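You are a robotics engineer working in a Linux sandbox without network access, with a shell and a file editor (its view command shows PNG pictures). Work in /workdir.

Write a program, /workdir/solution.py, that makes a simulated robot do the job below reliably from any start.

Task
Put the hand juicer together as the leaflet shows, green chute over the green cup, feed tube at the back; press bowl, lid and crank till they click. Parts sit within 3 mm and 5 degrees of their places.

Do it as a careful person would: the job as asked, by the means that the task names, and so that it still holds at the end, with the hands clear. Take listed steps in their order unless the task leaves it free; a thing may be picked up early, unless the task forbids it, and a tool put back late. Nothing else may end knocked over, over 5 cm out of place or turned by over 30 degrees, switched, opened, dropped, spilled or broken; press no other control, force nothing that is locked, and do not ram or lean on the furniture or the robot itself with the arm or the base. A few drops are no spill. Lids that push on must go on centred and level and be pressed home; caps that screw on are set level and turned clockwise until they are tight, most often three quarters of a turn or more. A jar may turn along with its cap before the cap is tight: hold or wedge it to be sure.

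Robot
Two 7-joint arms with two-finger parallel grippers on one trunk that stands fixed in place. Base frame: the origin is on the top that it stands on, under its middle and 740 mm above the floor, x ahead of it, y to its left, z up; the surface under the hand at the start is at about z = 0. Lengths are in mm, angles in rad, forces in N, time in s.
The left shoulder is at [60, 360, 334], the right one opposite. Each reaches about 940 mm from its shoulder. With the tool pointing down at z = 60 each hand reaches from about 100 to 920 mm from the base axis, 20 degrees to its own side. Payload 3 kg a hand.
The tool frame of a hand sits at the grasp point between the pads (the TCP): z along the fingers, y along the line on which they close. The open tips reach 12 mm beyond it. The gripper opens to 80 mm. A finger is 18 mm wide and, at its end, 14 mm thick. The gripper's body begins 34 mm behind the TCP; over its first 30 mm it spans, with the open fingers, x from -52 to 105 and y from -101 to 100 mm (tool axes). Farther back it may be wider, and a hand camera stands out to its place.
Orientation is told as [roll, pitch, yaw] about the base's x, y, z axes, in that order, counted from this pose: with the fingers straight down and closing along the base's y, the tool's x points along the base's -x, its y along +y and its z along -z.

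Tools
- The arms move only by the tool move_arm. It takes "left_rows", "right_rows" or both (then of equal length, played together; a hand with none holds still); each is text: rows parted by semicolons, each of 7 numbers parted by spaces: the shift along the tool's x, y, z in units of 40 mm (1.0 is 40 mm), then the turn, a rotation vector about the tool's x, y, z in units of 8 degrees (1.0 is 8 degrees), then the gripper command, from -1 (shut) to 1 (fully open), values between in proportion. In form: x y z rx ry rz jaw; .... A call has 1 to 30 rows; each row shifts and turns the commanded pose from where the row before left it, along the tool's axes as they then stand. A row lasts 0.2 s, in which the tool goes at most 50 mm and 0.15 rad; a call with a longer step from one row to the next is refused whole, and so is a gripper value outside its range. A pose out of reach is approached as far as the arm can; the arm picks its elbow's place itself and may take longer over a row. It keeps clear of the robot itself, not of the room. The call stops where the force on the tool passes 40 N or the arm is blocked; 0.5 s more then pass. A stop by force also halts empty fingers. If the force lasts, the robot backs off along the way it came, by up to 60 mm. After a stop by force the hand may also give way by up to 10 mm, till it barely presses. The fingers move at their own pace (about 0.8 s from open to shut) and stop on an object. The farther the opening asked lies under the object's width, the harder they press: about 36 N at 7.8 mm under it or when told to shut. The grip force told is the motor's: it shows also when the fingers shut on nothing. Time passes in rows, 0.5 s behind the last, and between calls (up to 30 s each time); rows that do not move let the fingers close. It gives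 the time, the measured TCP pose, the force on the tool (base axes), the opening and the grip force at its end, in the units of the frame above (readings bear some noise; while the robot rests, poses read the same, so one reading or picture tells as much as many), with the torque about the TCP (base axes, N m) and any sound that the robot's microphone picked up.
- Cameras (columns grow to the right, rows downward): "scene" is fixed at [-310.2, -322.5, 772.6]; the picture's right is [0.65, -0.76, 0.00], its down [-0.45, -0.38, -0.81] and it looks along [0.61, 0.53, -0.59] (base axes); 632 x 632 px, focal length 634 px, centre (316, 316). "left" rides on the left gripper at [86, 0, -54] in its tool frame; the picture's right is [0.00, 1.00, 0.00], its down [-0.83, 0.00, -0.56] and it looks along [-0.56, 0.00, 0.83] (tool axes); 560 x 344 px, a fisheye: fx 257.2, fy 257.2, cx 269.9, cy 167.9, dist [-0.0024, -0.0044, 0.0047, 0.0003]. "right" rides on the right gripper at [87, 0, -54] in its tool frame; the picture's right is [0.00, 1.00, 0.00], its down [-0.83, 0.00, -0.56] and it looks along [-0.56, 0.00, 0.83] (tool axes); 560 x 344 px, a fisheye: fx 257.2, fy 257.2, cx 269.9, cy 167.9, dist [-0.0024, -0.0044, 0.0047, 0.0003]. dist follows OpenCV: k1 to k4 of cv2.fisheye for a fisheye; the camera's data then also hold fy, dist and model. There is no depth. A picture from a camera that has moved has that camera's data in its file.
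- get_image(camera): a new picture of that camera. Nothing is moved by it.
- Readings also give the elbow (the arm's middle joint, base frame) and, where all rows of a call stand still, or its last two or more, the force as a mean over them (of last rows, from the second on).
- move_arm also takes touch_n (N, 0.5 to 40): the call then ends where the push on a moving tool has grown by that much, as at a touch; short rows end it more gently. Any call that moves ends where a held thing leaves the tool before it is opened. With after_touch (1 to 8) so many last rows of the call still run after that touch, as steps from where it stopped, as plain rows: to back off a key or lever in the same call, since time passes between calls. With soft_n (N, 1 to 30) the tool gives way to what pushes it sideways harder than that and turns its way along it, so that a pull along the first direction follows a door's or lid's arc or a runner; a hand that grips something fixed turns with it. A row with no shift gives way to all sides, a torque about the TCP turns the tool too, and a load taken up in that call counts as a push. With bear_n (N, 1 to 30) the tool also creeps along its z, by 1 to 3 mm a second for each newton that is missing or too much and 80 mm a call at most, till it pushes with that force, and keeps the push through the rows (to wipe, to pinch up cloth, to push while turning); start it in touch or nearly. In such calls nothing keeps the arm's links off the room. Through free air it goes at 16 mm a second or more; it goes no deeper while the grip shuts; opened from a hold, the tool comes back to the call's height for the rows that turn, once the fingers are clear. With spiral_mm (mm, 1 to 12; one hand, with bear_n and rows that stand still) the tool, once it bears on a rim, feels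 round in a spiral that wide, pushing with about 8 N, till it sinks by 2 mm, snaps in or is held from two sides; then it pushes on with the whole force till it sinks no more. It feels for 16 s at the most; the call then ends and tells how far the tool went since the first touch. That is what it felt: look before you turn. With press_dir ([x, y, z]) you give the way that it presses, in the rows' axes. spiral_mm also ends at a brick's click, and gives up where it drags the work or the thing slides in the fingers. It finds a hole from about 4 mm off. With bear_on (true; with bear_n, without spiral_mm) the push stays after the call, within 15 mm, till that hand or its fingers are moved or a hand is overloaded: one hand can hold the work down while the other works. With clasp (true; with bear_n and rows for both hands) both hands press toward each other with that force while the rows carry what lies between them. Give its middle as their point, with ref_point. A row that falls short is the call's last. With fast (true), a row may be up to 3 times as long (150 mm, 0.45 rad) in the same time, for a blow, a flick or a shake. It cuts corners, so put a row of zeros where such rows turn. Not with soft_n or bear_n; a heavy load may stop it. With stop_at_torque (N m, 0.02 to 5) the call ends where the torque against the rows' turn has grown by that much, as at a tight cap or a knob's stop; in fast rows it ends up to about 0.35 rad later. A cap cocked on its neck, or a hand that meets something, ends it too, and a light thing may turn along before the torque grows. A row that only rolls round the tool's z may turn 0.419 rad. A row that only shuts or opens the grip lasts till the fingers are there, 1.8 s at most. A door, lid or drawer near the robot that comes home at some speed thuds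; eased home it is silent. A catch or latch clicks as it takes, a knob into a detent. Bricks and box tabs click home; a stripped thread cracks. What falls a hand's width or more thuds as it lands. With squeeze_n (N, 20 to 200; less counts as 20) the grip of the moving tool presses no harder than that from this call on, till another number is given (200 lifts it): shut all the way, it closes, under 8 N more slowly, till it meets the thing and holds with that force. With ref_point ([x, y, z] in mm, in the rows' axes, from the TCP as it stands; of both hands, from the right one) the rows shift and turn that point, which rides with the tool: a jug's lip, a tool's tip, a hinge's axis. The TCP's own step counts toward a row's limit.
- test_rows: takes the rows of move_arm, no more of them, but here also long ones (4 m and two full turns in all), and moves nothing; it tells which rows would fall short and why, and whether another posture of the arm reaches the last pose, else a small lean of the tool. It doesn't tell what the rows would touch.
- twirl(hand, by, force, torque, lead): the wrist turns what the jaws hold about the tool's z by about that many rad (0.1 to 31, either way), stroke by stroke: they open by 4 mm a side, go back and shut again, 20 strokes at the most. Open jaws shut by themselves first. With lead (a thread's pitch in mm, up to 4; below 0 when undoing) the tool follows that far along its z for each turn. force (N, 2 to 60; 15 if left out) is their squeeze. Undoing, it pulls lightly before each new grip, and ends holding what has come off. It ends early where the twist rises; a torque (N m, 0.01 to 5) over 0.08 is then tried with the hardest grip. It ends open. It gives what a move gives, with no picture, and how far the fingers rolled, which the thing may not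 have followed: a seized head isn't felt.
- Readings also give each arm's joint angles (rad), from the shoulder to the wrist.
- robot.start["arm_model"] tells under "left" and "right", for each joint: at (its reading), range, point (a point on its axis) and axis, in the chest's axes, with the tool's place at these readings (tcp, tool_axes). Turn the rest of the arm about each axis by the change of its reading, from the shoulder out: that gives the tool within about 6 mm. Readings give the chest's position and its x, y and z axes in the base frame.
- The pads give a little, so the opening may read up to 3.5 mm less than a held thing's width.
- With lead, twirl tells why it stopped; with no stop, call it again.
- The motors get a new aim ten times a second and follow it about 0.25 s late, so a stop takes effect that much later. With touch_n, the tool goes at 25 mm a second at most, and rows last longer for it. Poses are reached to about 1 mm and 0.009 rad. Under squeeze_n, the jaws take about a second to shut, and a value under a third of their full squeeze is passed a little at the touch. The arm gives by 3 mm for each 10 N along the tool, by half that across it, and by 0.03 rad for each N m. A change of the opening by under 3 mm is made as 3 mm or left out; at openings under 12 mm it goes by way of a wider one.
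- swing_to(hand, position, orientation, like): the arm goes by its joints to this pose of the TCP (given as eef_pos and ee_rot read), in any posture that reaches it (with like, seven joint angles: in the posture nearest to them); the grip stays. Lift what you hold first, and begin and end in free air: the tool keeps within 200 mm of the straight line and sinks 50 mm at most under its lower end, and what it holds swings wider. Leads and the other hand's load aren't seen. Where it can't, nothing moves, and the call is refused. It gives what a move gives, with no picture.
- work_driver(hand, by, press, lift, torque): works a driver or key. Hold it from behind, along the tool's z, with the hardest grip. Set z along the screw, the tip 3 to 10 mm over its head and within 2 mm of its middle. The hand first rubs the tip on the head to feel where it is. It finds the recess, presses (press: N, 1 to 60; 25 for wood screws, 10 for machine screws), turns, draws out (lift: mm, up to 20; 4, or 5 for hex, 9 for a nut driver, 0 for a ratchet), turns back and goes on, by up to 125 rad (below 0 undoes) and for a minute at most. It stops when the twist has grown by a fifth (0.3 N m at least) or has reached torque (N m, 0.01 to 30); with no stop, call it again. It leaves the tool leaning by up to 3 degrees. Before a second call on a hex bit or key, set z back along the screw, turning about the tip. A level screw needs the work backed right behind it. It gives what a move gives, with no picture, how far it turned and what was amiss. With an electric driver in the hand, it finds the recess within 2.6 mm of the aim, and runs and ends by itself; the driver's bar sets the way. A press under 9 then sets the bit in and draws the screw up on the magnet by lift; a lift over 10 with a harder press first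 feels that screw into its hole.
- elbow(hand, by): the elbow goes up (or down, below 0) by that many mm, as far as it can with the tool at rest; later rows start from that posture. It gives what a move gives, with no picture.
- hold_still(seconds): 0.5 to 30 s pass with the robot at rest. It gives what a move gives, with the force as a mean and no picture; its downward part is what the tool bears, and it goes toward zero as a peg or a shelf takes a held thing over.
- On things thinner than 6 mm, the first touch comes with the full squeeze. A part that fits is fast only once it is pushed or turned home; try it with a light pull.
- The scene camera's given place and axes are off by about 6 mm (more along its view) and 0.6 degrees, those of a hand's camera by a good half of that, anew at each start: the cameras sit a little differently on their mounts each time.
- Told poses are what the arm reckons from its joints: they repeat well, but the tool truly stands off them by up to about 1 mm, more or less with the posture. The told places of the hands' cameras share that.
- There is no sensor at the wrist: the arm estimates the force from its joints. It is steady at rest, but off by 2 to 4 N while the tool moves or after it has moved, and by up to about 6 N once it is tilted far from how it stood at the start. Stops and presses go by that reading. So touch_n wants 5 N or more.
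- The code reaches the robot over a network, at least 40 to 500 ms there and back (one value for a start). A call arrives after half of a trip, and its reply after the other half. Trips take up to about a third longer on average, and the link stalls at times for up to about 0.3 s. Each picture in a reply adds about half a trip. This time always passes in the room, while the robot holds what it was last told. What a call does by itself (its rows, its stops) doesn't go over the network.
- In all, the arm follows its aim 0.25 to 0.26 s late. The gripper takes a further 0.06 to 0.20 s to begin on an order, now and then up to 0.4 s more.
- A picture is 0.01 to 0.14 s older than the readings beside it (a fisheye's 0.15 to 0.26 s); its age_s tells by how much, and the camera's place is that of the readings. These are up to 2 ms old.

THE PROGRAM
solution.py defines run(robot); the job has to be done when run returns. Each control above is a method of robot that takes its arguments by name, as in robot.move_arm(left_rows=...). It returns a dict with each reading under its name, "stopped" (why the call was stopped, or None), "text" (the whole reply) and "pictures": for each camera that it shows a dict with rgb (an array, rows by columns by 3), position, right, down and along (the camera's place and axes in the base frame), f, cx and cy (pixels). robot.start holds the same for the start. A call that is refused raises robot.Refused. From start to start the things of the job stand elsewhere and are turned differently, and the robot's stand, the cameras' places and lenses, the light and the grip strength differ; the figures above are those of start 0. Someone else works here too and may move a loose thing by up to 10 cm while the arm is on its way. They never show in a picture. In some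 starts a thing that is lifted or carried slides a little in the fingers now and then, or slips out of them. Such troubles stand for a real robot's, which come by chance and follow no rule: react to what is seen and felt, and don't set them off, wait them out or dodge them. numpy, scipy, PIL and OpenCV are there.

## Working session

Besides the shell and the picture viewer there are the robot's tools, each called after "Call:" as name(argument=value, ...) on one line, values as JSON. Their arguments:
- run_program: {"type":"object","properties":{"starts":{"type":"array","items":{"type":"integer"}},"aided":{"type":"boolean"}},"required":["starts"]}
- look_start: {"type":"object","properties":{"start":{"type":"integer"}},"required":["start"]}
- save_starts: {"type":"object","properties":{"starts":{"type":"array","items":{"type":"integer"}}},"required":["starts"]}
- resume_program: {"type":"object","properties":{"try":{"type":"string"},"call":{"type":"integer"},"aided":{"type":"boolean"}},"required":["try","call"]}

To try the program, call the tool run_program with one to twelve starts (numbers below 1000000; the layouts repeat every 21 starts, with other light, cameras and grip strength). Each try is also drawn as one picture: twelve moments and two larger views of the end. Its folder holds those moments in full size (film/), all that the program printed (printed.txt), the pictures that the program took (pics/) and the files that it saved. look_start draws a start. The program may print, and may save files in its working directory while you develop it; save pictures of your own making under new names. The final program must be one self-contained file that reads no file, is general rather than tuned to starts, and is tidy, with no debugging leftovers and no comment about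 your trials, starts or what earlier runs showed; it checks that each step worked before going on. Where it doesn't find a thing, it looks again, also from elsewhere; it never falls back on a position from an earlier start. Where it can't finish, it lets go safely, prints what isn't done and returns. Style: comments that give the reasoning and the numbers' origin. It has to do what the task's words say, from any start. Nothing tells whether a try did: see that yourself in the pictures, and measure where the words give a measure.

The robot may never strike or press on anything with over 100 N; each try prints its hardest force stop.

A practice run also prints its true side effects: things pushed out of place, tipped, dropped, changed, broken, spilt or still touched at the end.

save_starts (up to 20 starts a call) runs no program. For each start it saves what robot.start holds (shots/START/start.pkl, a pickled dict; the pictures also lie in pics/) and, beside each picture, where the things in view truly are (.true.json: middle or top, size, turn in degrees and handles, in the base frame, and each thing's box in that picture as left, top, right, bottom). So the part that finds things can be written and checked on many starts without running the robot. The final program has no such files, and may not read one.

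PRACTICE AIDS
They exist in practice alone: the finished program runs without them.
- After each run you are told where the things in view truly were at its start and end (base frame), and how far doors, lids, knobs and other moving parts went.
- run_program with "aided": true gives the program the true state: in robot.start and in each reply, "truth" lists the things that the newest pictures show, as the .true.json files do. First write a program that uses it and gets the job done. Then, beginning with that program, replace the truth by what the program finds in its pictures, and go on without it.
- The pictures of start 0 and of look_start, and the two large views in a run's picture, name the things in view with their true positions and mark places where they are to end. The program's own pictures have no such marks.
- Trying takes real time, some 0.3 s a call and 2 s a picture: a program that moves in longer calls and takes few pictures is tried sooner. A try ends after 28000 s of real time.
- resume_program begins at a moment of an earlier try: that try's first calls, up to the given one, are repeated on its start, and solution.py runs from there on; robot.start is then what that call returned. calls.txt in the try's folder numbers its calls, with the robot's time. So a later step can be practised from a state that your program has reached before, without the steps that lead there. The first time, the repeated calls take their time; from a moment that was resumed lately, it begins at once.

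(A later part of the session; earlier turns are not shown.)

```bash
cd /workdir; cat src/i_job*
```

```text
# ---------------------------------------------------------------------------------------------
# The job

# Where each arm waits, and from where it looks over the bench: bearing, radius, height and pitch.
# The right arm has a wall at its side, so it waits straight ahead.
PARKING = {"left": (1.9, 450, 460), "right": (-0.1, 400, 460)}
LOOKOUTS = {"left": [(0.85, 400, 320, 0.7), (0.15, 450, 320, 0.5), (-0.45, 450, 320, 0.6), (-1.0, 400, 320, 0.7)],
            "right": [(0.3, 380, 320, 0.95), (0.3, 460, 320, 0.5), (0.7, 620, 320, 0.45), (1.15, 620, 320, 0.6),
                      (0.95, 400, 320, 0.7)]}
BENCH = lattice(spread(-20, 660, 4), spread(-330, 770, 4), [0])
# Things that can't be mistaken come first, since the place of each one is barred to the rest.
SEARCH_ORDER = ["stand", "lid", "bowl", "cage", "strainer", "auger", "green cup", "pusher", "ring", "washer",
                "crank", "clear cup", "sieve"]
# True sightings have a merit of 0.2 and more from the lookouts, and of 0.3 and more from half as far.
LEAST_MERIT, SURE_MERIT = 0.15, 0.27
# From close by a shape that is truly there scores 0.5 and more, but a clear or dark one in poor light as
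# little as 0.35. Clutter gives up to 0.35, and another kit's ring of much the same size up to 0.43.
POOR_SCORE, SURE_SCORE, RING_SCORE = 0.3, 0.42, 0.46
# Someone else may move a thing by up to 100 mm, and one that falls may roll twice as far.
MOVED, ROLLED = 130.0, 260.0
# A carry that costs more than this is cramped or strained enough to be worth a regrasp.
AWKWARD = 6.0
# The force reading is off by up to 4 N on the move.
TOUCH = 6.0
# Where a part that doesn't go in is tried next. The tightest fit, the crank's, catches from 1.5 mm off.
FEELING = np.vstack([np.zeros((2, 3)), 2.2 * heading(np.arange(6) * np.pi / 3),
                     3.8 * heading((np.arange(6) + 0.5) * np.pi / 3)])
# These drop into place by themselves once they are threaded past a shoulder, 14 mm above the ring's seat
# and 24 mm above the washer's. So they may be let go this far above it.
THREADED = {"ring": 12.5, "washer": 18.0}
# The heights at which the feet of the cups and the sieve pass under the bowl's outlets.
DUCKING = {"clear cup": 16.0, "green cup": 16.0, "sieve": 68.0}
# So many moves, failed or not, are spent on one part before the job is given up.
PATIENCE = 16


class Setback(Exception):
    """A step went wrong, and has to be planned anew."""


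class Job:
    def __init__(self, robot):
        readings = dict(robot.start)
        self.arms = [Arm(robot, side, readings) for side in HANDS]
        self.room = Room([arm.kinematics.shoulder * (1, 1, 0) for arm in self.arms])
        self.things = self.room.things
        # The poses, in the stand's frame, of the parts that are on it.
        self.seated = {}
        # Things that aren't where they were last seen, and things that were after all.
        self.lost, self.trusted = set(), set()
        # A part's name, a place at which a close look didn't bear it out, and how much credit is left to that.
        self.refuted = []
        # Parts that may lie in any way: the crank, and what has fallen or been knocked.
        self.tumbled = {"crank"}
        # Whether the cups are due for a check.
        self.shaken = False
        # The arm at work, the hold in which it has a part, and that part's pose in the hand.
        self.busy = self.hold = self.held = None
        self.headroom = 12.0

    # -- Getting about ----------------------------------------------------------------------------

    def load(self, arm):
        """The name of the part that an arm holds, if any."""
        return self.hold.name if self.hold and self.hold.arm is arm else None

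    def route(self, arm, goal):
        """Poses that lead up and round to above a goal."""
        carried, load = finger_points(arm.opening), self.load(arm)
        if load:
            carried = np.vstack([carried, apply(self.held, self.room.clouds[load][::4])])
        # Things may have been moved, so the hand stays above all loose parts, and widely above the juicer.
        tops = np.maximum(self.room.widened(self.room.heights(without=load))[-1], TALLEST_PART) + self.headroom
        if "stand" in self.things:
            around = length(self.room.places - self.things["stand"][:3, 3]) < MOVED
            tops[around] = np.maximum(tops[around], tops[self.room.cells(self.things["stand"][:3, 3])])

        def rise(start, end):
            angles = arm.kinematics.between(start, end)
            points = [apply(arm.kinematics.chain(angles)[0], carried), arm.kinematics.hull(angles)]
            return self.room.depth(tops, np.hstack(points)).max()

        ends = [shifted(end, rise(end, end) * UP) for end in (arm.aim, goal)]
        way, hand = arm.kinematics.stages(*ends, 24), np.vstack([carried, BODY])
        # The robot doesn't know what the hand holds, and would brush the other arm's foot with it.
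        if self.room.gaps(apply(arm.kinematics.stages(*ends, 2), hand)).min() < 25:
            way, pushes = arm.kinematics.stages(*ends, 7), lattice(spread(0, 300, 15), [0], [0])
            for stage in way[1:-1]:
                stage[:3, 3] += pushes[np.argmax(self.room.gaps(apply(stage, hand) + pushes[:, None]).min(1) > 30)]
        # The swing's bulge would carry the hand toward the leaflets and the wall.
        way[:, 0, 3] = np.minimum(way[:, 0, 3], max(*way[[0, -1], 0, 3], 440))
        rises = np.pad([rise(start, end) for start, end in zip(way, way[1:])], 1)
        return shifted(way, np.maximum(rises[:-1], rises[1:])[:, None] * UP)

    def approach(self, arm, goal):
        """Goes up and round to above a goal. Returns whether it got there."""
        for index, stage in enumerate(self.route(arm, goal)):
            (arm.swing if index else arm.move)(stage)
            if arm.readings["stopped"] or length((arm.tool - stage)[:3, 3]) > 20:
                return False
        return True

    def travel(self, arm, goal):
        """Goes to a goal or, with a part in the hand, to above it."""
        if (name := self.load(arm)) and (detour := self.room.detour(name, frame := arm.aim @ self.held)).any():
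            lifted = shifted(arm.aim, max(DUCKING[name] - frame[2, 3], 0) * UP)
            arm.move(lifted, shifted(lifted, detour), step=8)
        if self.approach(arm, goal) and (self.load(arm) or arm.move(goal)):
            return
        trouble = arm.readings["stopped"] or ""
        if "left the tool" in trouble:
            raise Setback(f"the {self.load(arm)} has slipped out")
        # Whatever stopped the arm isn't on the map, so later ways lead higher.
        self.headroom += 30 * bool(trouble)
        arm.snags.append(goal)
        raise Setback(f"the {arm.side} arm didn't get to {np.round(goal[:3, 3])}")

    def park(self, arm):
        if length((arm.tool - (station := arm.station(*PARKING[arm.side])))[:3, 3]) > 20:
            self.travel(arm, station)

    def use(self, arm):
        """Parks the other arm, so that this one has the bench to itself."""
        self.park(self.arms[1 - self.arms.index(arm)])
        self.busy = arm

    # -- Finding the parts ------------------------------------------------------------------------

    def survey(self):
        """Pairs of views of the whole bench."""
        views = []
        for arm in self.arms:
            self.use(arm)
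            arm.opening = FULLY_OPEN
            own = []
            for lookout in LOOKOUTS[arm.side]:
                # The pair is 56 mm apart, which gives depths to about 6 mm.
                self.travel(arm, arm.station(*lookout) @ pose((0, -28, 0)))
                own.append(arm.look())
                arm.move(arm.aim @ pose((0, 56, 0)))
                own.append(arm.look())
            arm.mount.calibrate(own)
            views += own
        return views

    def look_at(self, point, height):
        """Two views of a point, from about that high above it and to both sides."""
        arm = min(self.arms, key=lambda arm: abs(arm.kinematics.distance(point) - 520) + 130 * (arm is not self.busy))
        self.use(arm)
        arm.opening = FULLY_OPEN
        bearing, distance = arm.kinematics.bearing(pose(point)), arm.kinematics.distance(point)
        # Where the hand can't stand back from the point, it tips its camera toward it instead.
        radius = np.clip(distance - 40, 380, 720)
        pitch = np.clip(0.3 + (radius + 40 - distance) / (height + 80), 0, 0.9)
        views = []
        for side in (-70, 70):
            self.approach(arm, arm.station(bearing + side / radius, radius, point[2] + height, pitch))
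            views.append(arm.look())
        return views

    def middle(self, name):
        return apply(self.things[name], SHAPES[name].middle)

    def near(self, name, radius):
        return BENCH[length(BENCH[:, :2] - self.middle(name)[:2]) < radius]

    def others(self, *names):
        return [(SHAPES[other], frame) for other, frame in self.things.items() if other not in {*names, *self.lost}]

    def unclaimed(self, name, views):
        """The views in which to look for a part. One that may lie in any way fits the other parts' edges too well."""
        return [view.without(self.others(name)) for view in views] if name in self.tumbled else views

    def find(self, name, views, places, least=LEAST_MERIT):
        """Looks for a thing at the places, and notes where it is. Returns whether it was found."""
        if name == "stand" and name in self.things:
            return self.locate_juicer(views, places)
        shape, tumbled, cells = SHAPES[name], name in self.tumbled, self.room.cells(places)
        taken = self.room.footprint(self.things.keys() - {name, *self.lost}, 6)[cells]
        groups = [places[~taken]]
        if tumbled and name in self.things:
            # It may have come to lie against something or on top of it. Such places teem with false
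            # matches, which mustn't crowd out those on the open table.
            tops, flat = self.room.heights(without=name)[cells], self.room.fixed[cells] <= BOARD
            taken |= tops > 0
            groups = [places[~taken], np.vstack([places[taken & flat], (places + tops[:, None] * UP)[(tops > 0) & flat]]),
                      places[~flat & (tops < TALLEST_PART)]]
        views = self.unclaimed(name, views)
        some = views[::2] if len(views) > 8 else views
        frames = [frame for group, count in zip(groups, (6, 4, 2))
                  for frame in candidates(some, name, group, tumbled, self.room.homeliness, count)]
        if name in self.things:
            frames += [self.things[name], refined(some, name, self.things[name][None], tumbled)]
        fits = [sighting(nearest, name, frame, others=self.others(name), tumbled=tumbled)
                for frame in frames if (nearest := showing(views, shape, frame, 6))]
        for fit in fits if name in self.things else ():
            # The leaflet's drawings fit well, but the part would stick in the leaflet. This only counts
            # against a pose, since a part that was missed at first is on the map itself.
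            fit.merit *= max(1 - 2 * self.room.buried(name, fit.frame), 0.45)
            fit.merit *= np.prod([trust for other, place, trust in self.refuted
                                  if other == name and length(place - fit.frame[:3, 3]) < 25])
        fits = [fit for fit in fits if fit.merit > least]
        if fits:
            self.things[name] = max(fits, key=lambda fit: fit.merit * self.room.homeliness(fit.frame[:3, 3])).frame
        return bool(fits)

    def locate_juicer(self, views, places, hiding=()):
        """Fits the stand with all that is on it: where it was, since it slides a little whenever a part is
        guided onto it, and failing that at the places. Returns whether it was found."""
        members = {"stand": np.eye(4)} | self.seated
        juicer = joined([(SHAPES[name], frame) for name, frame in members.items()])
        yaw = yaw_of(self.things["stand"])

        def fit_near(frame, doubt):
            # The stand looks much the same turned half round, but it won't have been turned so far.
            level = yawed(yaw + wrap(2 * (yaw_of(frame) - yaw)) / 2, frame[:3, 3] * (1, 1, 0))
            # Its height and tilt are left a little free, to take up the camera's errors.
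            return Fit(views, juicer, level, [doubt, doubt, 0.7, 0.003, 0.003, doubt / 130], others=hiding)

        fit = fit_near(self.things["stand"], 2)
        if fit.score < SURE_SCORE + 0.08:
            fits = [fit, *(fit_near(frame, 6) for frame in [self.things["stand"], *candidates(views, "stand", places)])]
            fit = max(fits, key=lambda fit: fit.score * min(fit.shown / 0.4, 1))
        # A glimpse shows that it is still there, but is a poorer measure than the earlier pictures.
        if fit.score > SURE_SCORE and fit.shown > 0.3:
            self.things.update({name: fit.frame @ frame for name, frame in members.items()})
        return fit.score > SURE_SCORE

    def begin(self):
        for arm in self.arms:
            # The hands start close to the back wall, where they have no room to turn.
            x, _, z = arm.aim[:3, 3]
            arm.move(shifted(arm.aim, (min(500 - x, 0), 0, 380 - z)))
        views = self.survey()
        for name in SEARCH_ORDER:
            self.find(name, views, BENCH) or self.comb(name)
            if name == "stand":
                self.room.learn_ground(views)
        self.room.learn_heights(views)

    def comb(self, name):
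        """Looks for a thing all over the bench, from other places than the lookouts."""
        self.refuted.clear()
        for point in lattice((400, 200), (100, 350, -150, 600), [0]):
            if self.find(name, self.look_at(point, 260), BENCH[length(BENCH - point) < 300]):
                return
        raise Setback(f"the {name} can't be found")

    def recover(self):
        """Finds what is lost: from close by if that does, else from farther off."""
        for name in sorted(self.lost, key=SEARCH_ORDER.index):
            last = self.middle(name)
            views = self.look_at(last * (1, 1, 0), 260)
            if not self.find(name, views, self.near(name, ROLLED if name in self.tumbled else 1.3 * MOVED), SURE_MERIT):
                if name != "stand":
                    self.tumbled.add(name)
                self.find(name, views + self.survey(), BENCH) or self.comb(name)
            self.lost.remove(name)
            (self.trusted.add if length(self.middle(name) - last) < 6 else self.trusted.discard)(name)

    def confirm(self, name, views, doubt):
        """Makes sure that a thing lies where it is thought to, and refines that pose."""
        expected, tumbled, scores = self.middle(name), name in self.tumbled, []
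        # What a wider search has led back to is the best there is, however poorly it shows.
        least = POOR_SCORE if name in self.trusted else RING_SCORE if name == "ring" else SURE_SCORE
        for doubt in (doubt, 2):
< truncated lines 267-427 >
...in(crank[2, 0]), 0)])[0] @ inverse(self.held)
            arm.move(tool, shifted(tool, LOW_LOOK * UP), step=4)
            # A board that has come along fills much more of the picture than before.
            if arm.look().share_of("blue") < 1.3 * before.share_of("blue") + 0.005:
                return
            arm.move(tool, step=4, touch_n=TOUCH)
        self.let_go()
        raise Setback("the crank sticks to its peg")

    def in_hand(self):
        """Looks how the part sits in the hand, and returns that view. The pads fix it but for sliding along them."""
        hold, shape = self.hold, SHAPES[self.hold.name]
        view = hold.arm.look()
        if not hold.grip.holds(hold.arm.width):
            raise Setback(f"the {hold.name} has slipped out")
        # The jaws drag the bowl and the lid round a little as they shut. A round part's turn can't be told.
        turns = {"bowl": (0.03, 0.05), "lid": (0.03, 0.05), "crank": (0.01, 0.05)}.get(hold.name, (0.004, 0.004))
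        best, margin = Fit([view], shape, self.held, [0.7, 0.3, 0.6, 0.002, 0.01, turns[0]], hold.pivot, carried=True), 0.08
        # It may have slid, and if that doesn't explain the picture, have swivelled between the pads.
        for swivel in (0, 0.25, -0.25, 0.5, -0.5):
            if not swivel or best.score < 0.6:
                frame = moved_by(self.held, hold.pivot, [0, 0, 0, 0, swivel, 0])
                fit = Fit([view], shape, frame, [4, 0.3, 4, 0.002, 0.12, turns[1]], hold.pivot, carried=True)
                if fit.score > best.score + margin:
                    best, margin = fit, 0.04
        self.held = best.frame
        self.hold = hold.swivelled(inverse(self.held))
        view.load = [(shape, view.tool @ self.held)]
        return view

    def hand_over(self, carry):
        """Passes the held part to the other hand."""
        giver, taker, name = carry.first.arm, carry.passed.arm, carry.first.name
        self.travel(giver, carry.offer)
        giver.move(carry.offer)
        self.in_hand()
        frame = giver.aim @ self.held
        tool, taker.opening = frame @ carry.passed.local, carry.passed.grip.opening
        taken = (self.approach(taker, drawn_back(tool, STANDOFF))
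                 and taker.move(drawn_back(tool, STANDOFF), drawn_back(tool, 50), step=15)
                 and taker.move(tool, touch_n=TOUCH) and self.grasp(carry.passed, frame))
        empty, opening = (giver, carry.first.grip.opening) if taken else (taker, taker.opening)
        empty.grip(opening)
        if length((empty.tool - tool)[:3, 3]) < STANDOFF:
            empty.move(drawn_back(empty.aim, STANDOFF), step=15)
        self.use(self.hold.arm)
        if not taken:
            taker.snags += [tool, carry.last.tool]
            raise Setback(f"the {name} didn't pass to the other hand")

    def let_go(self):
        hold, self.hold = self.hold, None
        self.things[hold.name] = hold.arm.tool @ self.held
        hold.arm.grip(hold.grip.opening)
        hold.arm.move(shifted(hold.arm.aim, 70 * UP))

    def sight_goal(self, spot):
        """Looks at the held part and at where it is to go."""
        arm = self.hold.arm
        for rise in (130, 0):
            view = self.in_hand()
            if not spot.is_seat or self.locate_juicer([view], self.near("stand", MOVED)):
                return
            arm.move(shifted(arm.aim, rise * UP))
        # Perhaps it just doesn't show from there.
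        arm.snags.append(shifted(arm.aim, -130 * UP))
        self.lost.add("stand")
        raise Setback("the stand isn't where it was")

    def put(self, last):
        """Lowers the held part till it is in the given hold, and lets go once it is down."""
        arm, name, gap, spot = last.arm, last.name, last.grip.gap, last.spot
        spin = 0 if name in CORES else yaw_of(last.local @ self.held)

        def tool(height, aside=0.0):
            goal = (self.seat(name) if spot.is_seat else spot.frame) @ yawed(spin)
            return above_table(shifted(goal @ inverse(self.held), height * UP + aside), arm.width)

        def left_to_go():
            return (arm.tool - tool(0))[2, 3]

        self.travel(arm, tool(spot.entry + 12, spot.detour))
        self.sight_goal(spot)
        if spot.is_seat and (length((self.seat(name) - spot.frame)[:3, 3]) > 10 or self.hold.pick[0] != last.pick[0]):
            if not (onward := self.plan(self.hold.taken(), self.seat_spot(name))):
                raise Setback(f"the stand has moved, or the {name} in the hand")
            return self.put(onward.last)
        lowest, enough = gap - 3.5, THREADED.get(name, gap + 1) if spot.is_seat else gap + 1
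        # Squashed by the jaws, the ring's bore needs a push to pass the shoulder.
        push = 14 if spot.is_seat and name == "ring" else TOUCH
        for tried, aside in enumerate(FEELING if spot.is_seat and not spot.detour.any() else FEELING[:1]):
            # The camera's errors cancel best where the part is close to its seat.
            if tried or left_to_go() > spot.entry + 35:
                arm.move(shifted(arm.aim, (spot.entry + 12 - left_to_go()) * UP) if tried else tool(spot.entry + 12, spot.detour))
                self.sight_goal(spot)
            arm.move(tool(spot.entry + 8, aside + spot.detour))
            if spot.detour.any():
                arm.move(tool(spot.entry + 4, spot.detour), tool(spot.entry + 4), touch_n=TOUCH)
            # A stop takes 0.25 s, so the stretch where the part may meet a rim is gone at 10 mm a second.
            if arm.move(tool(max(spot.entry - 8, lowest), aside), step=2, touch_n=push) and spot.entry - 8 > lowest:
                arm.move(tool(lowest, aside), step=STEP_MM if push == TOUCH else 2, touch_n=push)
            # A part that stops a few mm short time after time, or on the bare table, just hangs askew.
            if left_to_go() < max(enough, min(enough + 2 * tried, 8) if spot.is_seat else 8):
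                return self.let_go()
        arm.snags.append(tool(0))
        raise Setback(f"the {name} doesn't go down into its place")

    def put_down(self):
        """Frees the hand after a failed carry: the part goes back, or else to an open place."""
        arm, name = self.hold.arm, self.hold.name
        frames = [self.things[name], *(frame for place in self.room.open_places(name, 3) for frame in restings(name, place))]
        for frame in frames:
            arm.grip(0)
            if not self.hold.grip.holds(arm.width):
                break
            spot = self.spot(name, frame, leaving=True)
            if (spot.entry < 12 or frame is frames[0]) and (back := self.plan(self.hold.taken(), spot)):
                with contextlib.suppress(Setback):
                    return self.put(back.last)
        else:
            arm.move(shifted(arm.aim, -arm.aim[2, 3] * UP), touch_n=TOUCH)
        self.let_go()
        self.lost.add(name)
        self.tumbled.add(name)
        self.shaken = True

    def carry_out(self, carry):
        name, frame = carry.first.name, carry.first.spot.frame
        view = self.take(carry.first)
        try:
            if name == "crank" and tilt_of(frame) < FALLEN and 6 < frame[2, 3] < 30:
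                self.unpeg(view)
            if carry.passed:
                self.hand_over(carry)
            self.put(carry.last)
        except Setback:
            if self.hold:
                self.put_down()
            raise

    def sits(self, name, views, leeway=2.2):
        """Whether pictures show a part in its place on the juicer. Of the 3 mm by which it may be off, some
        are kept for the pictures' errors."""
        shape = SHAPES[name]
        if not self.locate_juicer(views, self.near("stand", MOVED), [(shape, self.things[name])]):
            return False
        seat, turn = self.seat(name), 0.05 if name in CORES else 1e-4
        # A guided part can hardly be off to the side, but it may be stuck too high.
        doubts = [3, 3, 0.7, 0.005, 0.005, turn] if name in UNGUIDED else [0.8, 0.8, 4, 0.02, 0.02, turn]
        fit = Fit(views, shape, seat, doubts, others=self.others(name))
        if fit.score < SURE_SCORE:
            return False
        self.things[name] = fit.frame
        miss = inverse(seat) @ fit.frame
        if length(miss[:2, 3]) > leeway or abs(miss[2, 3]) > 3 or length(rotvec(miss)) > 0.06:
            return False
        aside = miss[:3, 3] * (1, 1, 0) * (name in UNGUIDED)
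        self.seated[name] = yawed(yaw_of(miss), SEATS[name] + aside + PROUD.get(name, 0) * UP)
        return True

    def press(self, name):
        """Pushes a part down with the fingertips till it clicks."""
        push = PRESSES[name]
        spot = self.spot(name, self.things[name], grips=[push])
        if not (carry := self.plan(spot, spot)):
            raise Setback(f"there is no way to press the {name}")
        arm = carry.first.arm
        arm.opening = push.opening
        self.travel(arm, shifted(carry.first.tool, 25 * UP))
        if not self.locate_juicer([arm.look()], self.near("stand", MOVED)):
            self.lost.add("stand")
        if self.lost or length((self.things[name] - spot.frame)[:3, 3]) > 10:
            raise Setback("the stand isn't where it was")
        tool = self.things[name] @ carry.first.local
        # These clips take about 20 N, and the second press makes sure that the part is right home.
        # At 3 mm for each 10 N, the arm's give is part of the way.
        arm.move(shifted(tool, 6 * UP))
        for force in (26, 33):
            arm.move(shifted(tool, -24 * UP), touch_n=force, step=1.5)
            arm.move(shifted(tool, 6 * UP))
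        if not any(arm.clicked for arm in self.arms):
            raise Setback(f"the {name} doesn't click")
        self.seated[name][2, 3] = SEATS[name][2]

    # -- The leaflet's steps ----------------------------------------------------------------------

    def clear_the_way(self):
        """Moves into the open what would be hard to take once the juicer has grown beside it."""
        self.make_room()
        for name in reversed(SEATS):
            direct = Carry(self.spot(name, self.things[name], things=self.by_then(name)), self.seat_spot(name)).cost
            if direct > AWKWARD:
                self.set_aside(name, direct - 1)

    def bring(self, name):
        """Gets a part to its seat, or at least one move nearer to it."""
        if name == "clear cup" and self.things["sieve"][2, 3] > 40:
            # The sieve is still in the cup, and hides it from the camera and the fingers.
            self.things[name] = self.things["sieve"] @ pose(np.subtract(SEATS[name], SEATS["sieve"]))
            if self.set_aside("sieve"):
                return
        if length((self.things[name] - self.seat(name))[:3, 3]) < 8 and self.sits(name, self.look_at(self.middle(name), 130)):
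            return
        start, seat = self.spot(name, self.things[name]), self.seat_spot(name)
        if carry := self.plan(start, seat):
            for arm in self.arms:
                arm.clicked = False
            self.carry_out(carry)
            if self.sits(name, [carry.last.arm.look()]):
                return
            # It gets a second look, and may turn out to be cocked.
            self.tumbled.add(name)
            self.shaken = name == "sieve"
            raise Setback(f"the {name} doesn't seem to sit in its place")
        if seat.cost == np.inf:
            self.make_room()
        # Either the part needs another grasp, or loose neighbours are in the way.
        if not (self.set_aside(name) or any(map(self.set_aside, self.hindrances(name)))):
            self.room.doubt_round(name)
            self.lost.add(name)
            raise Setback(f"there is no way to take the {name}")

    def hindrances(self, name):
        """The fewest loose parts without which a hand could get at both a part and its seat."""
        ends = np.array([self.middle(name), self.seat(name)[:3, 3]])
        loose = sorted(SEATS.keys() - {name, *self.seated}, key=lambda other: length(self.middle(other) - ends).min())
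        for group in itertools.chain(*(itertools.combinations(loose[:4], count) for count in (1, 2, 4))):
            rest = {other: frame for other, frame in self.things.items() if other not in group}
            spots = self.spot(name, self.things[name], things=rest), self.seat_spot(name, rest)
            if Carry(*spots).cost < np.inf or self.spot(name, self.things[name]).cost == np.inf > spots[0].cost:
                return group
        return ()

    def inspect(self):
        """Makes sure that the cups and the sieve, which nothing holds, haven't been knocked out of place.
        A sieve that sits vouches for the cup under it."""
        for name in self.seated.keys() & {"green cup", "sieve" if "sieve" in self.seated else "clear cup"}:
            views = self.look_at(self.middle(name), 130)
            if not self.locate_juicer(views, self.near("stand", MOVED)):
                self.lost.add("stand")
                raise Setback("the stand isn't where it was")
            del self.seated[name]
            if not self.sits(name, views, 2.8):
                print(f"The {name} has been knocked out of place.")
                self.lost.add(name)
                self.tumbled.add(name)
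                if name == "sieve":
                    del self.seated["clear cup"]
        self.shaken = False

    def undone(self):
        """The parts that aren't home yet, in the leaflet's order."""
        return [name for name, (_, _, height) in SEATS.items() if name not in self.seated or self.seated[name][2, 3] > height]

    def advance(self, name):
        """Does the next thing that a part needs."""
        (self.press if name in self.seated else self.bring)(name)
        # The cups are checked before the bowl's outlets cover them, and at the very end.
        self.shaken |= self.undone()[:1] in ([], ["bowl"]) and name not in self.undone()

    def work(self):
        moves, cleared = collections.Counter(), False
        while self.undone() or self.shaken:
            name = (self.undone() or ["juicer"])[0]
            moves[name] += 1
            if moves[name] > PATIENCE:
                raise Setback(f"the {name} has been tried too often")
            try:
                self.recover()
                if not cleared:
                    self.clear_the_way()
                    cleared = True
                elif self.shaken:
                    self.inspect()
                else:
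                    self.advance(name)
            except Setback as setback:
                print(f"Trying again, as {setback}.")

    def finish(self):
        with contextlib.suppress(Setback):
            for arm in self.arms:
                self.park(arm)


def run(robot):
    job = Job(robot)
    try:
        job.begin()
        job.work()
    except Setback as setback:
        print(f"Stopped, as {setback}. Not done: {', '.join(job.undone()) or 'the last check'}.")
    job.finish()
```

```bash
cd /workdir; sed -n 260,432p src/i_job.py
```

```text
    def confirm(self, name, views, doubt):
        """Makes sure that a thing lies where it is thought to, and refines that pose."""
        expected, tumbled, scores = self.middle(name), name in self.tumbled, []
        # What a wider search has led back to is the best there is, however poorly it shows.
        least = POOR_SCORE if name in self.trusted else RING_SCORE if name == "ring" else SURE_SCORE
        for doubt in (doubt, 2):
            fit = sighting(self.unclaimed(name, views), name, self.things[name], doubt, self.others(name), tumbled)
            scores.append(min(fit.score, fit.last_score + 0.04, fit.merit / 0.43))
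            if scores[-1] > least:
                self.things[name] = fit.frame
                return
            # It may have been moved between two pictures.
            views = views[-1:]
            if not self.find(name, views, self.near(name, MOVED)):
                break
            # From here it may show too poorly to tell, so it gets a look from straight above first.
            if length(self.middle(name) - expected) > 25:
                self.trusted.discard(name)
                raise Setback(f"the {name} has moved")
        self.refuted.append((name, self.things[name][:3, 3], min(max(scores) / 0.5, 1) ** 2))
        self.lost.add(name)
        raise Setback(f"the {name} isn't where it was")

    def mind_neighbours(self, name, view):
        """Makes sure that the things round about are still there: else one may be in the hand's way."""
        for other in SEARCH_ORDER[1:]:
            if other in {name, *self.seated, *self.trusted} or length(self.middle(other) - view.tool[:3, 3]) > 280:
                continue
            if view.shows(apply(self.things[other], SHAPES[other].points[::8]), self.others(other)).mean() > 0.9:
                if sighting([view], other, self.things[other], 3, self.others(other)).merit < LEAST_MERIT:
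                    self.lost.add(other)
                    raise Setback(f"the {other} isn't where it was")

    # -- Planning ---------------------------------------------------------------------------------

    def seat(self, name, things=None):
        """Where a part comes to rest on the juicer. things stands in for the room's, here and below."""
        return (things or self.things)["stand"] @ pose(SEATS[name] + PROUD.get(name, 0) * UP)

    def by_then(self, name, things=None):
        """Where the things will be when a part's turn has come."""
        earlier = {other: self.seat(other, things) for other in itertools.takewhile(name.__ne__, SEATS)}
        return (things or self.things) | earlier

    def spot(self, name, frame, **options):
        return Spot(self.room, self.arms, name, frame, **options)

    def seat_spot(self, name, things=None):
        spot = self.spot(name, self.seat(name, things), leaving=True, things=self.by_then(name, things))
        spot.is_seat = True
        return spot

    def within_reach(self, hold):
        """Asks the robot whether an arm can get to a hold."""
        self.use(hold.arm)
        return hold.arm.reaches([*self.route(hold.arm, shifted(hold.tool, HIGH_LOOK * UP)), hold.tool])

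    def plan(self, start, goal):
        """The best carry that the robot agrees it can reach, or None."""
        for _ in range(60):
            carry = Carry(start, goal, self.busy)
            if carry.cost == np.inf:
                break
            for hold in (carry.last, carry.first):
                if not (hold.spot.is_held or self.within_reach(hold)):
                    hold.strike()
                    break
            else:
                return carry
        return None

    def set_aside(self, name, limit=np.inf):
        """Moves a part into the open, to where it can be taken in a way that suits its seat, if both
        carries together cost less than limit. Returns whether it did."""
        start, seat = self.spot(name, self.things[name]), self.seat_spot(name)
        choices = []
        for place in self.room.open_places(name, 4) if start.cost + seat.cost < limit else ():
            for frame in restings(name, place):
                onward = Carry(self.spot(name, frame, things=self.by_then(name)), seat).cost
                if onward < limit:
                    stop = self.spot(name, frame, leaving=True)
                    choices.append((Carry(start, stop).cost + onward, stop))
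            if any(cost < AWKWARD + 1 for cost, _ in choices):
                break
        for cost, stop in sorted(choices, key=lambda choice: choice[0])[:4]:
            if cost < limit and (carry := self.plan(start, stop)):
                self.carry_out(carry)
                self.confirm(name, [carry.last.arm.look()], 4)
                return True
        return False

    def make_room(self):
        """Shifts the stand away from an arm's foot, if the hands can't get at the cups' places there.
        It stays within the 50 mm and 30 degrees by which a thing may end out of place."""
        def hardship(stand):
            return max(self.seat_spot(name, self.things | {"stand": stand}).cost for name in UNGUIDED)

        stand = self.things["stand"]
        if self.seated or hardship(stand) < AWKWARD:
            return
        nearest = min(self.arms, key=lambda arm: arm.kinematics.distance(stand[:3, 3]))
        tops = self.room.widened(self.room.heights(without="stand"))[1]
        goals = [shifted(stand @ yawed(turn), 42 * heading(nearest.kinematics.bearing(stand) + aside))
                 for turn in spread(-0.42, 0.42, 0.14) for aside in spread(-0.8, 0.8, 0.4)]
        goal = min([stand] + [goal for goal in goals if self.room.depth(tops, apply(goal, self.room.clouds["stand"])) < 1],
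                   key=hardship)
        if goal is not stand and (carry := self.plan(self.spot("stand", stand), self.spot("stand", goal, leaving=True))):
            self.take(carry.first)
            arm, tool = carry.first.arm, goal @ inverse(self.held)
            arm.move(shifted(arm.aim, 12 * UP), shifted(tool, 12 * UP), step=3)
            arm.move(shifted(tool, -3 * UP), step=2, touch_n=TOUCH)
            self.let_go()
            self.confirm("stand", [arm.look()], 3)

    # -- Taking and putting -----------------------------------------------------------------------

    def grasp(self, hold, frame):
        """Shuts the jaws on a part that has the given pose. Returns whether they have it."""
        arm = hold.arm
        arm.grip(0, squeeze_n=hold.grip.squeeze)
        if not hold.grip.holds(arm.width):
            arm.grip(hold.grip.opening)
            return False
        # The jaws have pulled the part into their middle.
        held = inverse(arm.tool) @ frame
        self.hold, self.held = hold, shifted(held, (0, -apply(held, (hold.local @ hold.pivot)[:3, 3])[1], 0))
        return True

    def take(self, hold):
        """Goes down to a part, with two looks on the way, and grips it."""
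        arm, name, grip = hold.arm, hold.name, hold.grip

        def tool(height=0.0):
            return shifted(above_table(self.things[name] @ hold.local, grip.opening), height * UP)

        arm.opening = grip.opening
        views = []
        # A fallen part may lie on something, and only a look from another side tells how high it is.
        sides = tool(HIGH_LOOK) @ np.array([pose((0, side, 0)) for side in (-70, 70)])
        if tilt_of(self.things[name]) > 0.1 and (costs := effort(self.room, hold.spot.maps, arm, sides, grip.opening)).min() < np.inf:
            self.approach(arm, sides[costs.argmin()])
            views.append(arm.look())
        self.travel(arm, tool(HIGH_LOOK))
        for height, lower, doubt in ((HIGH_LOOK, LOW_LOOK, 3), (LOW_LOOK, 0, 1.5)):
            views.append(arm.look())
            self.confirm(name, views, doubt)
            if height == HIGH_LOOK:
                self.mind_neighbours(name, views[-1])
            if length(apply(tool(), BODY) - apply(hold.tool, BODY)).max() > 5:
                if Spot(self.room, [arm], name, self.things[name], grips=[grip]).costs[arm, grip][hold.pick] > hold.cost + 1:
                    raise Setback(f"the {name} lies otherwise than it seemed")
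            arm.move(tool(height), tool(lower), touch_n=TOUCH)
            miss = (arm.tool - tool(lower))[:3, 3]
            if length(miss[:2]) > 4 or miss[2] > 2.2:
                arm.snags.append(tool())
                raise Setback(f"the hand didn't get down to the {name}")
        if not self.grasp(hold, self.things[name]):
            arm.snags.append(tool())
            raise Setback(f"the grip on the {name} failed")
        return views[-1]

    def unpeg(self, before):
        """Draws the crank off its peg on the draining board. It hangs askew there, and so it may jam and
        take the board along. before is a view from LOW_LOOK above the grasp."""
        arm, crank = self.hold.arm, self.things["crank"]
        for share in (1, 0.5, 1.5):
            tool = crank @ about(12 * UP, [(0, share * np.arcsin(crank[2, 0]), 0)])[0] @ inverse(self.held)
            arm.move(tool, shifted(tool, LOW_LOOK * UP), step=4)
            # A board that has come along fills much more of the picture than before.
            if arm.look().share_of("blue") < 1.3 * before.share_of("blue") + 0.005:
                return
            arm.move(tool, step=4, touch_n=TOUCH)
```

```bash
cd /workdir; cat src/g_room.py src/c_models.py
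```

```text
# ---------------------------------------------------------------------------------------------
# The room

# The wall behind the leaflets is too bare to be matched in pictures; it stands this far ahead.
BACK_WALL = 745.0
# The heights of the leaflets, which are the tallest things on the bench, of the auger, which is the
# tallest loose part, and of the draining board.
TALLEST, TALLEST_PART, BOARD = 270.0, 95.0, 11.0


def depth_points(first, second):
    """Points on everything that two views, one beside the other, both show within 560 mm."""
    eye, across = first.camera[:3, 3], second.camera[:3, 3] - first.camera[:3, 3]
    along = unit(np.cross(across, first.camera[:3, 1]))
    axes = np.array([unit(across), np.cross(along, unit(across)), along])
    focal, columns, rows = 240, np.arange(-470, 370), np.arange(-190, 190)
    rays = np.dstack([*np.meshgrid(columns / focal, rows / focal), np.ones((len(rows), len(columns)))]) @ axes
    pixels = [view.project(view.camera[:3, 3] + rays) for view in (first, second)]
    matcher = cv2.StereoSGBM_create(0, 112, 5, 600, 3600, 1, 31, 12, 150, 1, cv2.STEREO_SGBM_MODE_HH)
    shifts = matcher.compute(*(np.uint8(sample(view.smooth, at)) for view, at in zip((first, second), pixels))) / 16
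    points = eye + rays * (focal * length(across) / np.maximum(shifts, 1))[..., None]
    sound = (length(points - eye) < 560) & first.frames(pixels[0], 6)
    for view in (first, second):
        sound[sound] = ~view.behind_hand(points[sound], 5)
    return points[ndimage.binary_erosion(sound, iterations=2)]


class Room:
    """A map of heights over the bench: the juicer's parts from their shapes, all else from stereo pictures."""

    CELL, CORNER, SIZE = 2.0, np.array([-200, -620]), (520, 820)
    # mm by which the map is widened. The first is for the fingers, the second for the rest of the arm;
    # coming within the others only counts against a pose.
    MARGINS = (2, 4, 10, 20)

    def __init__(self, feet):
        self.feet = feet
        self.things = {}
        self.clouds = {name: shape.cloud(2.5) for name, shape in SHAPES.items()}
        self.places = lattice(*(self.CORNER[k] + self.CELL * (np.arange(self.SIZE[k]) + 0.5) for k in (0, 1)), [0])
        self.places = self.places.reshape(*self.SIZE, 3)
        # Till it has been seen, all of the bench counts as taken.
        self.fixed = np.full(self.SIZE, TALLEST, np.float32)
        self.bare = self.covered = self.mats = np.zeros(self.SIZE, bool)

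    def cells(self, points):
        return tuple(np.clip((points[..., k] - self.CORNER[k]) / self.CELL, 0, self.SIZE[k] - 1).astype(int) for k in (0, 1))

    def tops(self, points, blank=0.0):
        """The highest of the points in each cell."""
        heights = np.full(self.SIZE, blank, np.float32)
        np.maximum.at(heights, self.cells(points), points[:, 2])
        return heights

    def footprint(self, names, margin):
        """The cells within margin of some things."""
        covered = np.zeros(self.SIZE, np.uint8)
        for name in names:
            covered[self.cells(apply(self.things[name], self.clouds[name]))] = 1
        return cv2.dilate(np.uint8(ndimage.binary_fill_holes(cv2.dilate(covered, disc(1)))), disc(int(margin / self.CELL))) > 0

    def warmth(self, view):
        """log(red / blue) of each cell as a view shows it."""
        pixels = view.project(self.places + BOARD * UP)
        return np.where(view.frames(pixels, 10), sample(view.tones[..., 1] - view.tones[..., 2], pixels), np.nan)

    def learn_ground(self, views):
        """Tells flat things by their colour, counted from that of the wood round the stand: the other
        kits' grey mats are bluer by about 0.45, the draining board by 0.9."""
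        warmth = np.array([self.warmth(view) for view in views])
        warmth -= np.nanmedian(warmth[:, length(self.places - self.things["stand"][:3, 3]) < 300])
        self.bare = ndimage.binary_closing((np.abs(warmth) < 0.22).sum(0) > 2, iterations=2)
        wood = self.places[self.bare & (length(self.places - self.things["stand"][:3, 3]) < 300)][::10]
        for mount in {view.mount for view in views}:
            tones = [sample(view.tones, view.project(wood[view.shows(wood)])) for view in views if view.mount is mount]
            mount.cast[1:] = (np.median(np.vstack(tones), 0) - WOOD)[1:]
        # The board is over 60 mm wide and the mats over 110 mm; no part hides that much wood but the stand.
        others = np.uint8(~self.bare & ~self.footprint(["stand"], 14))
        self.covered, self.mats = (cv2.morphologyEx(others, cv2.MORPH_OPEN, disc(size)) > 0 for size in (7, 23))

    def homeliness(self, point):
        """How likely a place is for a part of this kit: they lie round their stand, and not on a mat."""
        apart = length(point - self.things["stand"][:3, 3]) if "stand" in self.things else 0
        return (1 - 0.6 * self.mats[self.cells(point)]) / (1 + (apart / 650) ** 6)

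    def learn_heights(self, views):
        """Maps all but the juicer's parts and the arms from views that come in pairs."""
        clouds = [depth_points(*pair) for pair in zip(views[::2], views[1::2])]
        maps = np.sort([cv2.dilate(self.tops(cloud[cloud[:, 2] < 330], -1000), disc(2)) for cloud in clouds], 0)
        # A false match makes a speck in mid air, which no second pair bears out.
        heights = np.where(maps[-2] > -1000, maps[-2], maps[-1])
        unseen = heights == -1000
        # Matching smears a thing over its surroundings, the lower the farther out.
        heights[self.footprint(self.things, 12) | self.footprint(self.things, 32) & (heights < 42)] = 0
        for foot in self.feet:
            heights[length(self.places - foot) < 140] = 0
        # Of the mast, only its foot and bracket belong on the map.
        heights = np.where(self.places[..., 0] < 120, np.minimum(heights, 135), heights)
        # What is hidden is taken to be like its surroundings, and behind a leaflet as tall as its top.
        heights = heights[tuple(ndimage.distance_transform_edt(heights == -1000, return_indices=True)[1])]
        behind = np.maximum.accumulate((heights > 100) & (self.places[..., 0] > 500))
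        heights = np.maximum(heights, np.maximum.accumulate(behind * np.where(unseen, TALLEST, heights)))
        # Matching errs by up to 20 mm on bare wood, by up to 45 mm in specks of a few square cm (60 cells),
        # and by any amount in smaller ones.
        patches, count = ndimage.label(heights > 24)
        sizes, peaks = np.bincount(patches.ravel()), ndimage.maximum(heights, patches, range(count + 1))
        is_speck = (sizes < 60) & (peaks < 45) | (sizes < 25) & (peaks < TALLEST_PART)
        flat = BOARD * (self.covered & ~self.footprint(self.things.keys() - {"ring", "washer", "crank"}, 14))
        # Matching also blunts thin tops by about 10 mm.
        self.fixed = np.where((patches > 0) & ~is_speck[patches], heights + 10, flat).astype(np.float32)

    def buried(self, name, frame):
        """The share of a part that would lie inside what is on the map, deeper than the map errs."""
        points = apply(frame, self.clouds[name][::5])
        return (self.fixed[self.cells(points)] > points[:, 2] + 15).mean()

    def detour(self, name, frame):
        """The shift that takes a cup or the sieve out from under the outlets, once the bowl is on the stand."""
        apart = (frame - self.things["bowl"])[:3, 3]
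        if name not in UNGUIDED or apart[2] > -10:
            return np.zeros(3)
        # The chute is 74 mm long, and the sieve 57 mm wide.
        return unit(apart * (1, 1, 0)) * max(110 - length(apart[:2]), 0)

    def doubt_round(self, name):
        """Wipes what is low off the map round a part. It may be the part's own smear, and a hand that
        meets something there stops at the touch."""
        smear = self.footprint([name], 45) & (self.fixed < TALLEST_PART + 10)
        self.fixed[smear] = BOARD * self.covered[smear]

    def heights(self, without=None, things=None):
        clouds = [apply(frame, self.clouds[name]) for name, frame in (things or self.things).items() if name != without]
        return np.maximum(self.fixed, self.tops(np.vstack([*clouds, np.empty((0, 3))])))

    def open_places(self, name, count):
        """Places on the bare table, well apart, with the most room for a thing and for the hand round it."""
        free = self.bare & (self.heights(without=name) == 0) & (self.places[..., 0] > 120)
        for foot in self.feet:
            free &= length(self.places - foot) > 230
        room = ndimage.distance_transform_edt(free) * self.CELL
        places, room = self.places[room > SHAPES[name].reach + 5], room[room > SHAPES[name].reach + 5]
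        merits = np.minimum(room, 110) - 0.15 * length(places - self.things["stand"][:3, 3])
        return places[distinct(places, merits, count, 90)]

    def widened(self, heights):
        return [cv2.dilate(heights, disc(int(margin / self.CELL))) for margin in self.MARGINS]

    def depth(self, tops, points):
        """By how much each set of points has to rise to lie above a map."""
        return np.maximum(tops[self.cells(points)] - points[..., 2], 0).max(-1)

    def gaps(self, points):
        """How far points stay outside the room that the robot keeps free round its arms' feet, waists and
        shoulders and round its mast."""
        girth = np.interp(points[..., 2], (130, 150, 220, 260), (98, 72, 72, 100))
        return np.min([length(points[..., :2] - foot[:2]) - girth for foot in self.feet] + [length(points[..., :2]) - 35], 0)

    def crowding(self, maps, fingers, body):
        """For many sets of points on the fingers and on the rest of the arm: how cramped they are,
        and infinity where they can't come straight down to their place."""
        points = np.concatenate([fingers, body], 1)
        cells, heights = self.cells(points), points[..., 2]
        is_body, is_hand = (np.arange(points.shape[1]) >= fingers.shape[1],
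                            np.arange(points.shape[1]) < fingers.shape[1] + len(BODY))
        below = [widened[cells] for widened in maps]
        gaps = np.minimum(self.gaps(points), BACK_WALL - points[..., 0])
        # The robot swings its forearm clear of itself where it can, and is asked about that later.
        blocked = (heights < np.where(is_body, below[1] + 3, below[0] - 2 * (below[0] == BOARD))) | is_hand & (gaps < -8) | (points[..., 0] > BACK_WALL)
        cost = 0
        for margin, tops in zip(self.MARGINS[1:], below[1:]):
            close = (tops > 0) & (heights < tops + margin / 2) | (gaps < margin) | is_body & (heights < margin)
            cost = cost + np.sqrt(close.sum(1)) * 0.5 / margin
        return np.where(blocked.any(1), np.inf, cost)


# ---------------------------------------------------------------------------------------------
# The juicer

# All sizes are measured on the parts. Each frame lies at the middle of the part's foot, and on the
# finished juicer all are turned like the stand's: x toward PULP, y toward the back.
CUP_REACH = 86.0
TUBE_OFFSET = 27.3
KNOB_REACH = 76.5


def cup(colour):
    return Shape(Tube(colour, 24.2, 0, 51.8, bore=24.0, top_radius=27.1), Tube(colour, 24.4, 0, 3))


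COLUMN = [Tube("cream", 40.2, 12, 79.7, top_radius=36.1), Tube("cream", 36.1, 79.7, 82, top_radius=34.7),
          Tube("steel", 11, 82, 96.2), Tube("steel", 11, 96.2, 98, top_radius=9.5),
          Tube("steel", 5, 98, 114.7), Tube("steel", 5, 114.7, 116, top_radius=3.5)]
PLATE = [Box("cream", (-97.7, 97.7), (-52, 52), (0, 12)), Box("cream", (-125, 125), (-24.7, 24.7), (0, 12)),
         *[Tube("cream", 27.3, 0, 12, frame=pose((x, y, 0))) for x in (-97.7, 97.7) for y in (-24.7, 24.7)],
         Tube("green", 31, 12, 12.5, bore=25.5, frame=pose((CUP_REACH, 0, 0))),
         Tube("steel", 31, 12, 12.5, bore=25.5, frame=pose((-CUP_REACH, 0, 0)))]
BOWL = [Tube("clear", 42, 0, 46.3, bore=39), Tube("clear", 40, 0, 3.7, bore=11.6)]
OUTLETS = [Box("green", (41.8, 73.9), (-13, 13), (1.5, 5.2)), Box("green", (41.8, 73.9), (10.2, 13), (1.5, 16.1)),
           Box("green", (41.8, 73.9), (-13, -10.2), (1.5, 16.1)),
           Tube("steel", 5.3, 42, 69.8, frame=pose((0, 0, 7.5), (0, -np.pi / 2, 0)))]
LID = [Tube("cream", 45.7, 0, 31.9, bore=42.5), Tube("cream", 43, 28, 31.9, bore=6.3)]
KNOB = [Tube("black", radius, foot, top, top_radius=top_radius, frame=pose((KNOB_REACH, 0, 0)))
        for radius, foot, top, top_radius in ((7.8, 29.2, 43, 11), (11, 43, 55.2, 11), (11, 55.2, 63, 7))]

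SHAPES = {
    "stand": Shape(*PLATE, *COLUMN),
    "clear cup": cup("clear"),
    "green cup": cup("green"),
    "sieve": Shape(Tube("chrome", 28.5, 10.2, 17.7, bore=19.7), Tube("chrome", 21, 0, 10.2, bore=19.7),
                   Tube("chrome", 20, 0, 4)),
    "ring": Shape(Tube("orange", 23.8, 0, 3.8, bore=11.6)),
    "bowl": Shape(*BOWL, *OUTLETS),
    # The cage's six thin bars are left out, so that its turn needn't be known.
    "cage": Shape(Tube("green", 37.8, 0, 7.1, bore=34.1), Tube("green", 37.8, 40.7, 52, bore=34.1)),
    "strainer": Shape(Tube("black", 29, 51.8, 61.2, bore=25.5), Tube("mesh", 25.4, 3, 51.8, top_radius=27.5),
                      Tube("black", 25.4, 0, 3, bore=11)),
    "auger": Shape(Tube("brown", 19.3, 0, 48.7, top_radius=19.5), Tube("steel", 6, 48.7, 74.3),
                   Tube("steel", 4, 74.3, 94.5)),
    "washer": Shape(Tube("white", 14, 0, 4.3, bore=6.6)),
    "lid": Shape(*LID, Tube("cream", 18.5, 31.9, 51.4, bore=15.4, frame=pose((0, TUBE_OFFSET, 0)))),
    "pusher": Shape(Tube("green", 18.3, 18, 30), Tube("green", 18.3, 30, 32.1, top_radius=16.5),
                    Tube("green", 14.4, 1.4, 18)),
    "crank": Shape(Tube("steel", 7.3, 0, 30.9), Box("steel", (0, 83.5), (-6, 6), (24, 29.2)), *KNOB),
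}
# The things that aren't round, each with a round piece by which it is first spotted.
CORES = {"stand": Shape(*COLUMN), "bowl": Shape(*BOWL), "lid": Shape(*LID), "crank": Shape(*KNOB)}

# Middle and spread of each colour, as logarithms of brightness, red / green and blue / green, in a
# light in which the table's wood has the first one.
WOOD = np.array([5.0, 0.12, -0.27])
TONES = {
    "black": ((3.8, 0.1, -0.17), (0.8, 0.2, 0.3)), "brown": ((4.0, 0.34, -0.43), (0.7, 0.18, 0.3)),
    "clear": ((4.95, 0.02, -0.16), (0.4, 0.1, 0.13)), "cream": ((5.25, 0.04, -0.12), (0.35, 0.1, 0.14)),
    "green": ((4.3, -0.38, -0.7), (0.9, 0.27, 0.36)), "orange": ((4.75, 0.57, -0.84), (0.55, 0.24, 0.34)),
    "steel": ((4.9, 0.05, -0.12), (0.8, 0.15, 0.2)), "mesh": ((3.6, 0.14, -0.22), (1.3, 0.18, 0.25)),
    "white": ((5.3, -0.03, -0.02), (0.35, 0.1, 0.12)), "chrome": ((5.0, 0.0, -0.04), (0.8, 0.08, 0.12)),
    "blue": ((5.0, -0.3, 0.08), (0.6, 0.1, 0.12)),
}

# Where the parts' feet end up in the stand's frame, in the leaflet's order.
SEATS = {
    "clear cup": (-CUP_REACH, 0, 12), "green cup": (CUP_REACH, 0, 12), "sieve": (-CUP_REACH, 0, 54),
    "ring": (0, 0, 82), "bowl": (0, 0, 86), "cage": (0, 0, 90), "strainer": (0, 0, 90), "auger": (0, 0, 98),
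    "washer": (0, 0, 148), "lid": (0, 0, 126), "pusher": (0, TUBE_OFFSET, 160), "crank": (0, 0, 174),
}
# Till they are pressed, these rest so much higher.
PROUD = {"bowl": 1.3, "lid": 2.2, "crank": 1.7}
# These have no guide that centres them.
UNGUIDED = ("clear cup", "green cup", "sieve")
```

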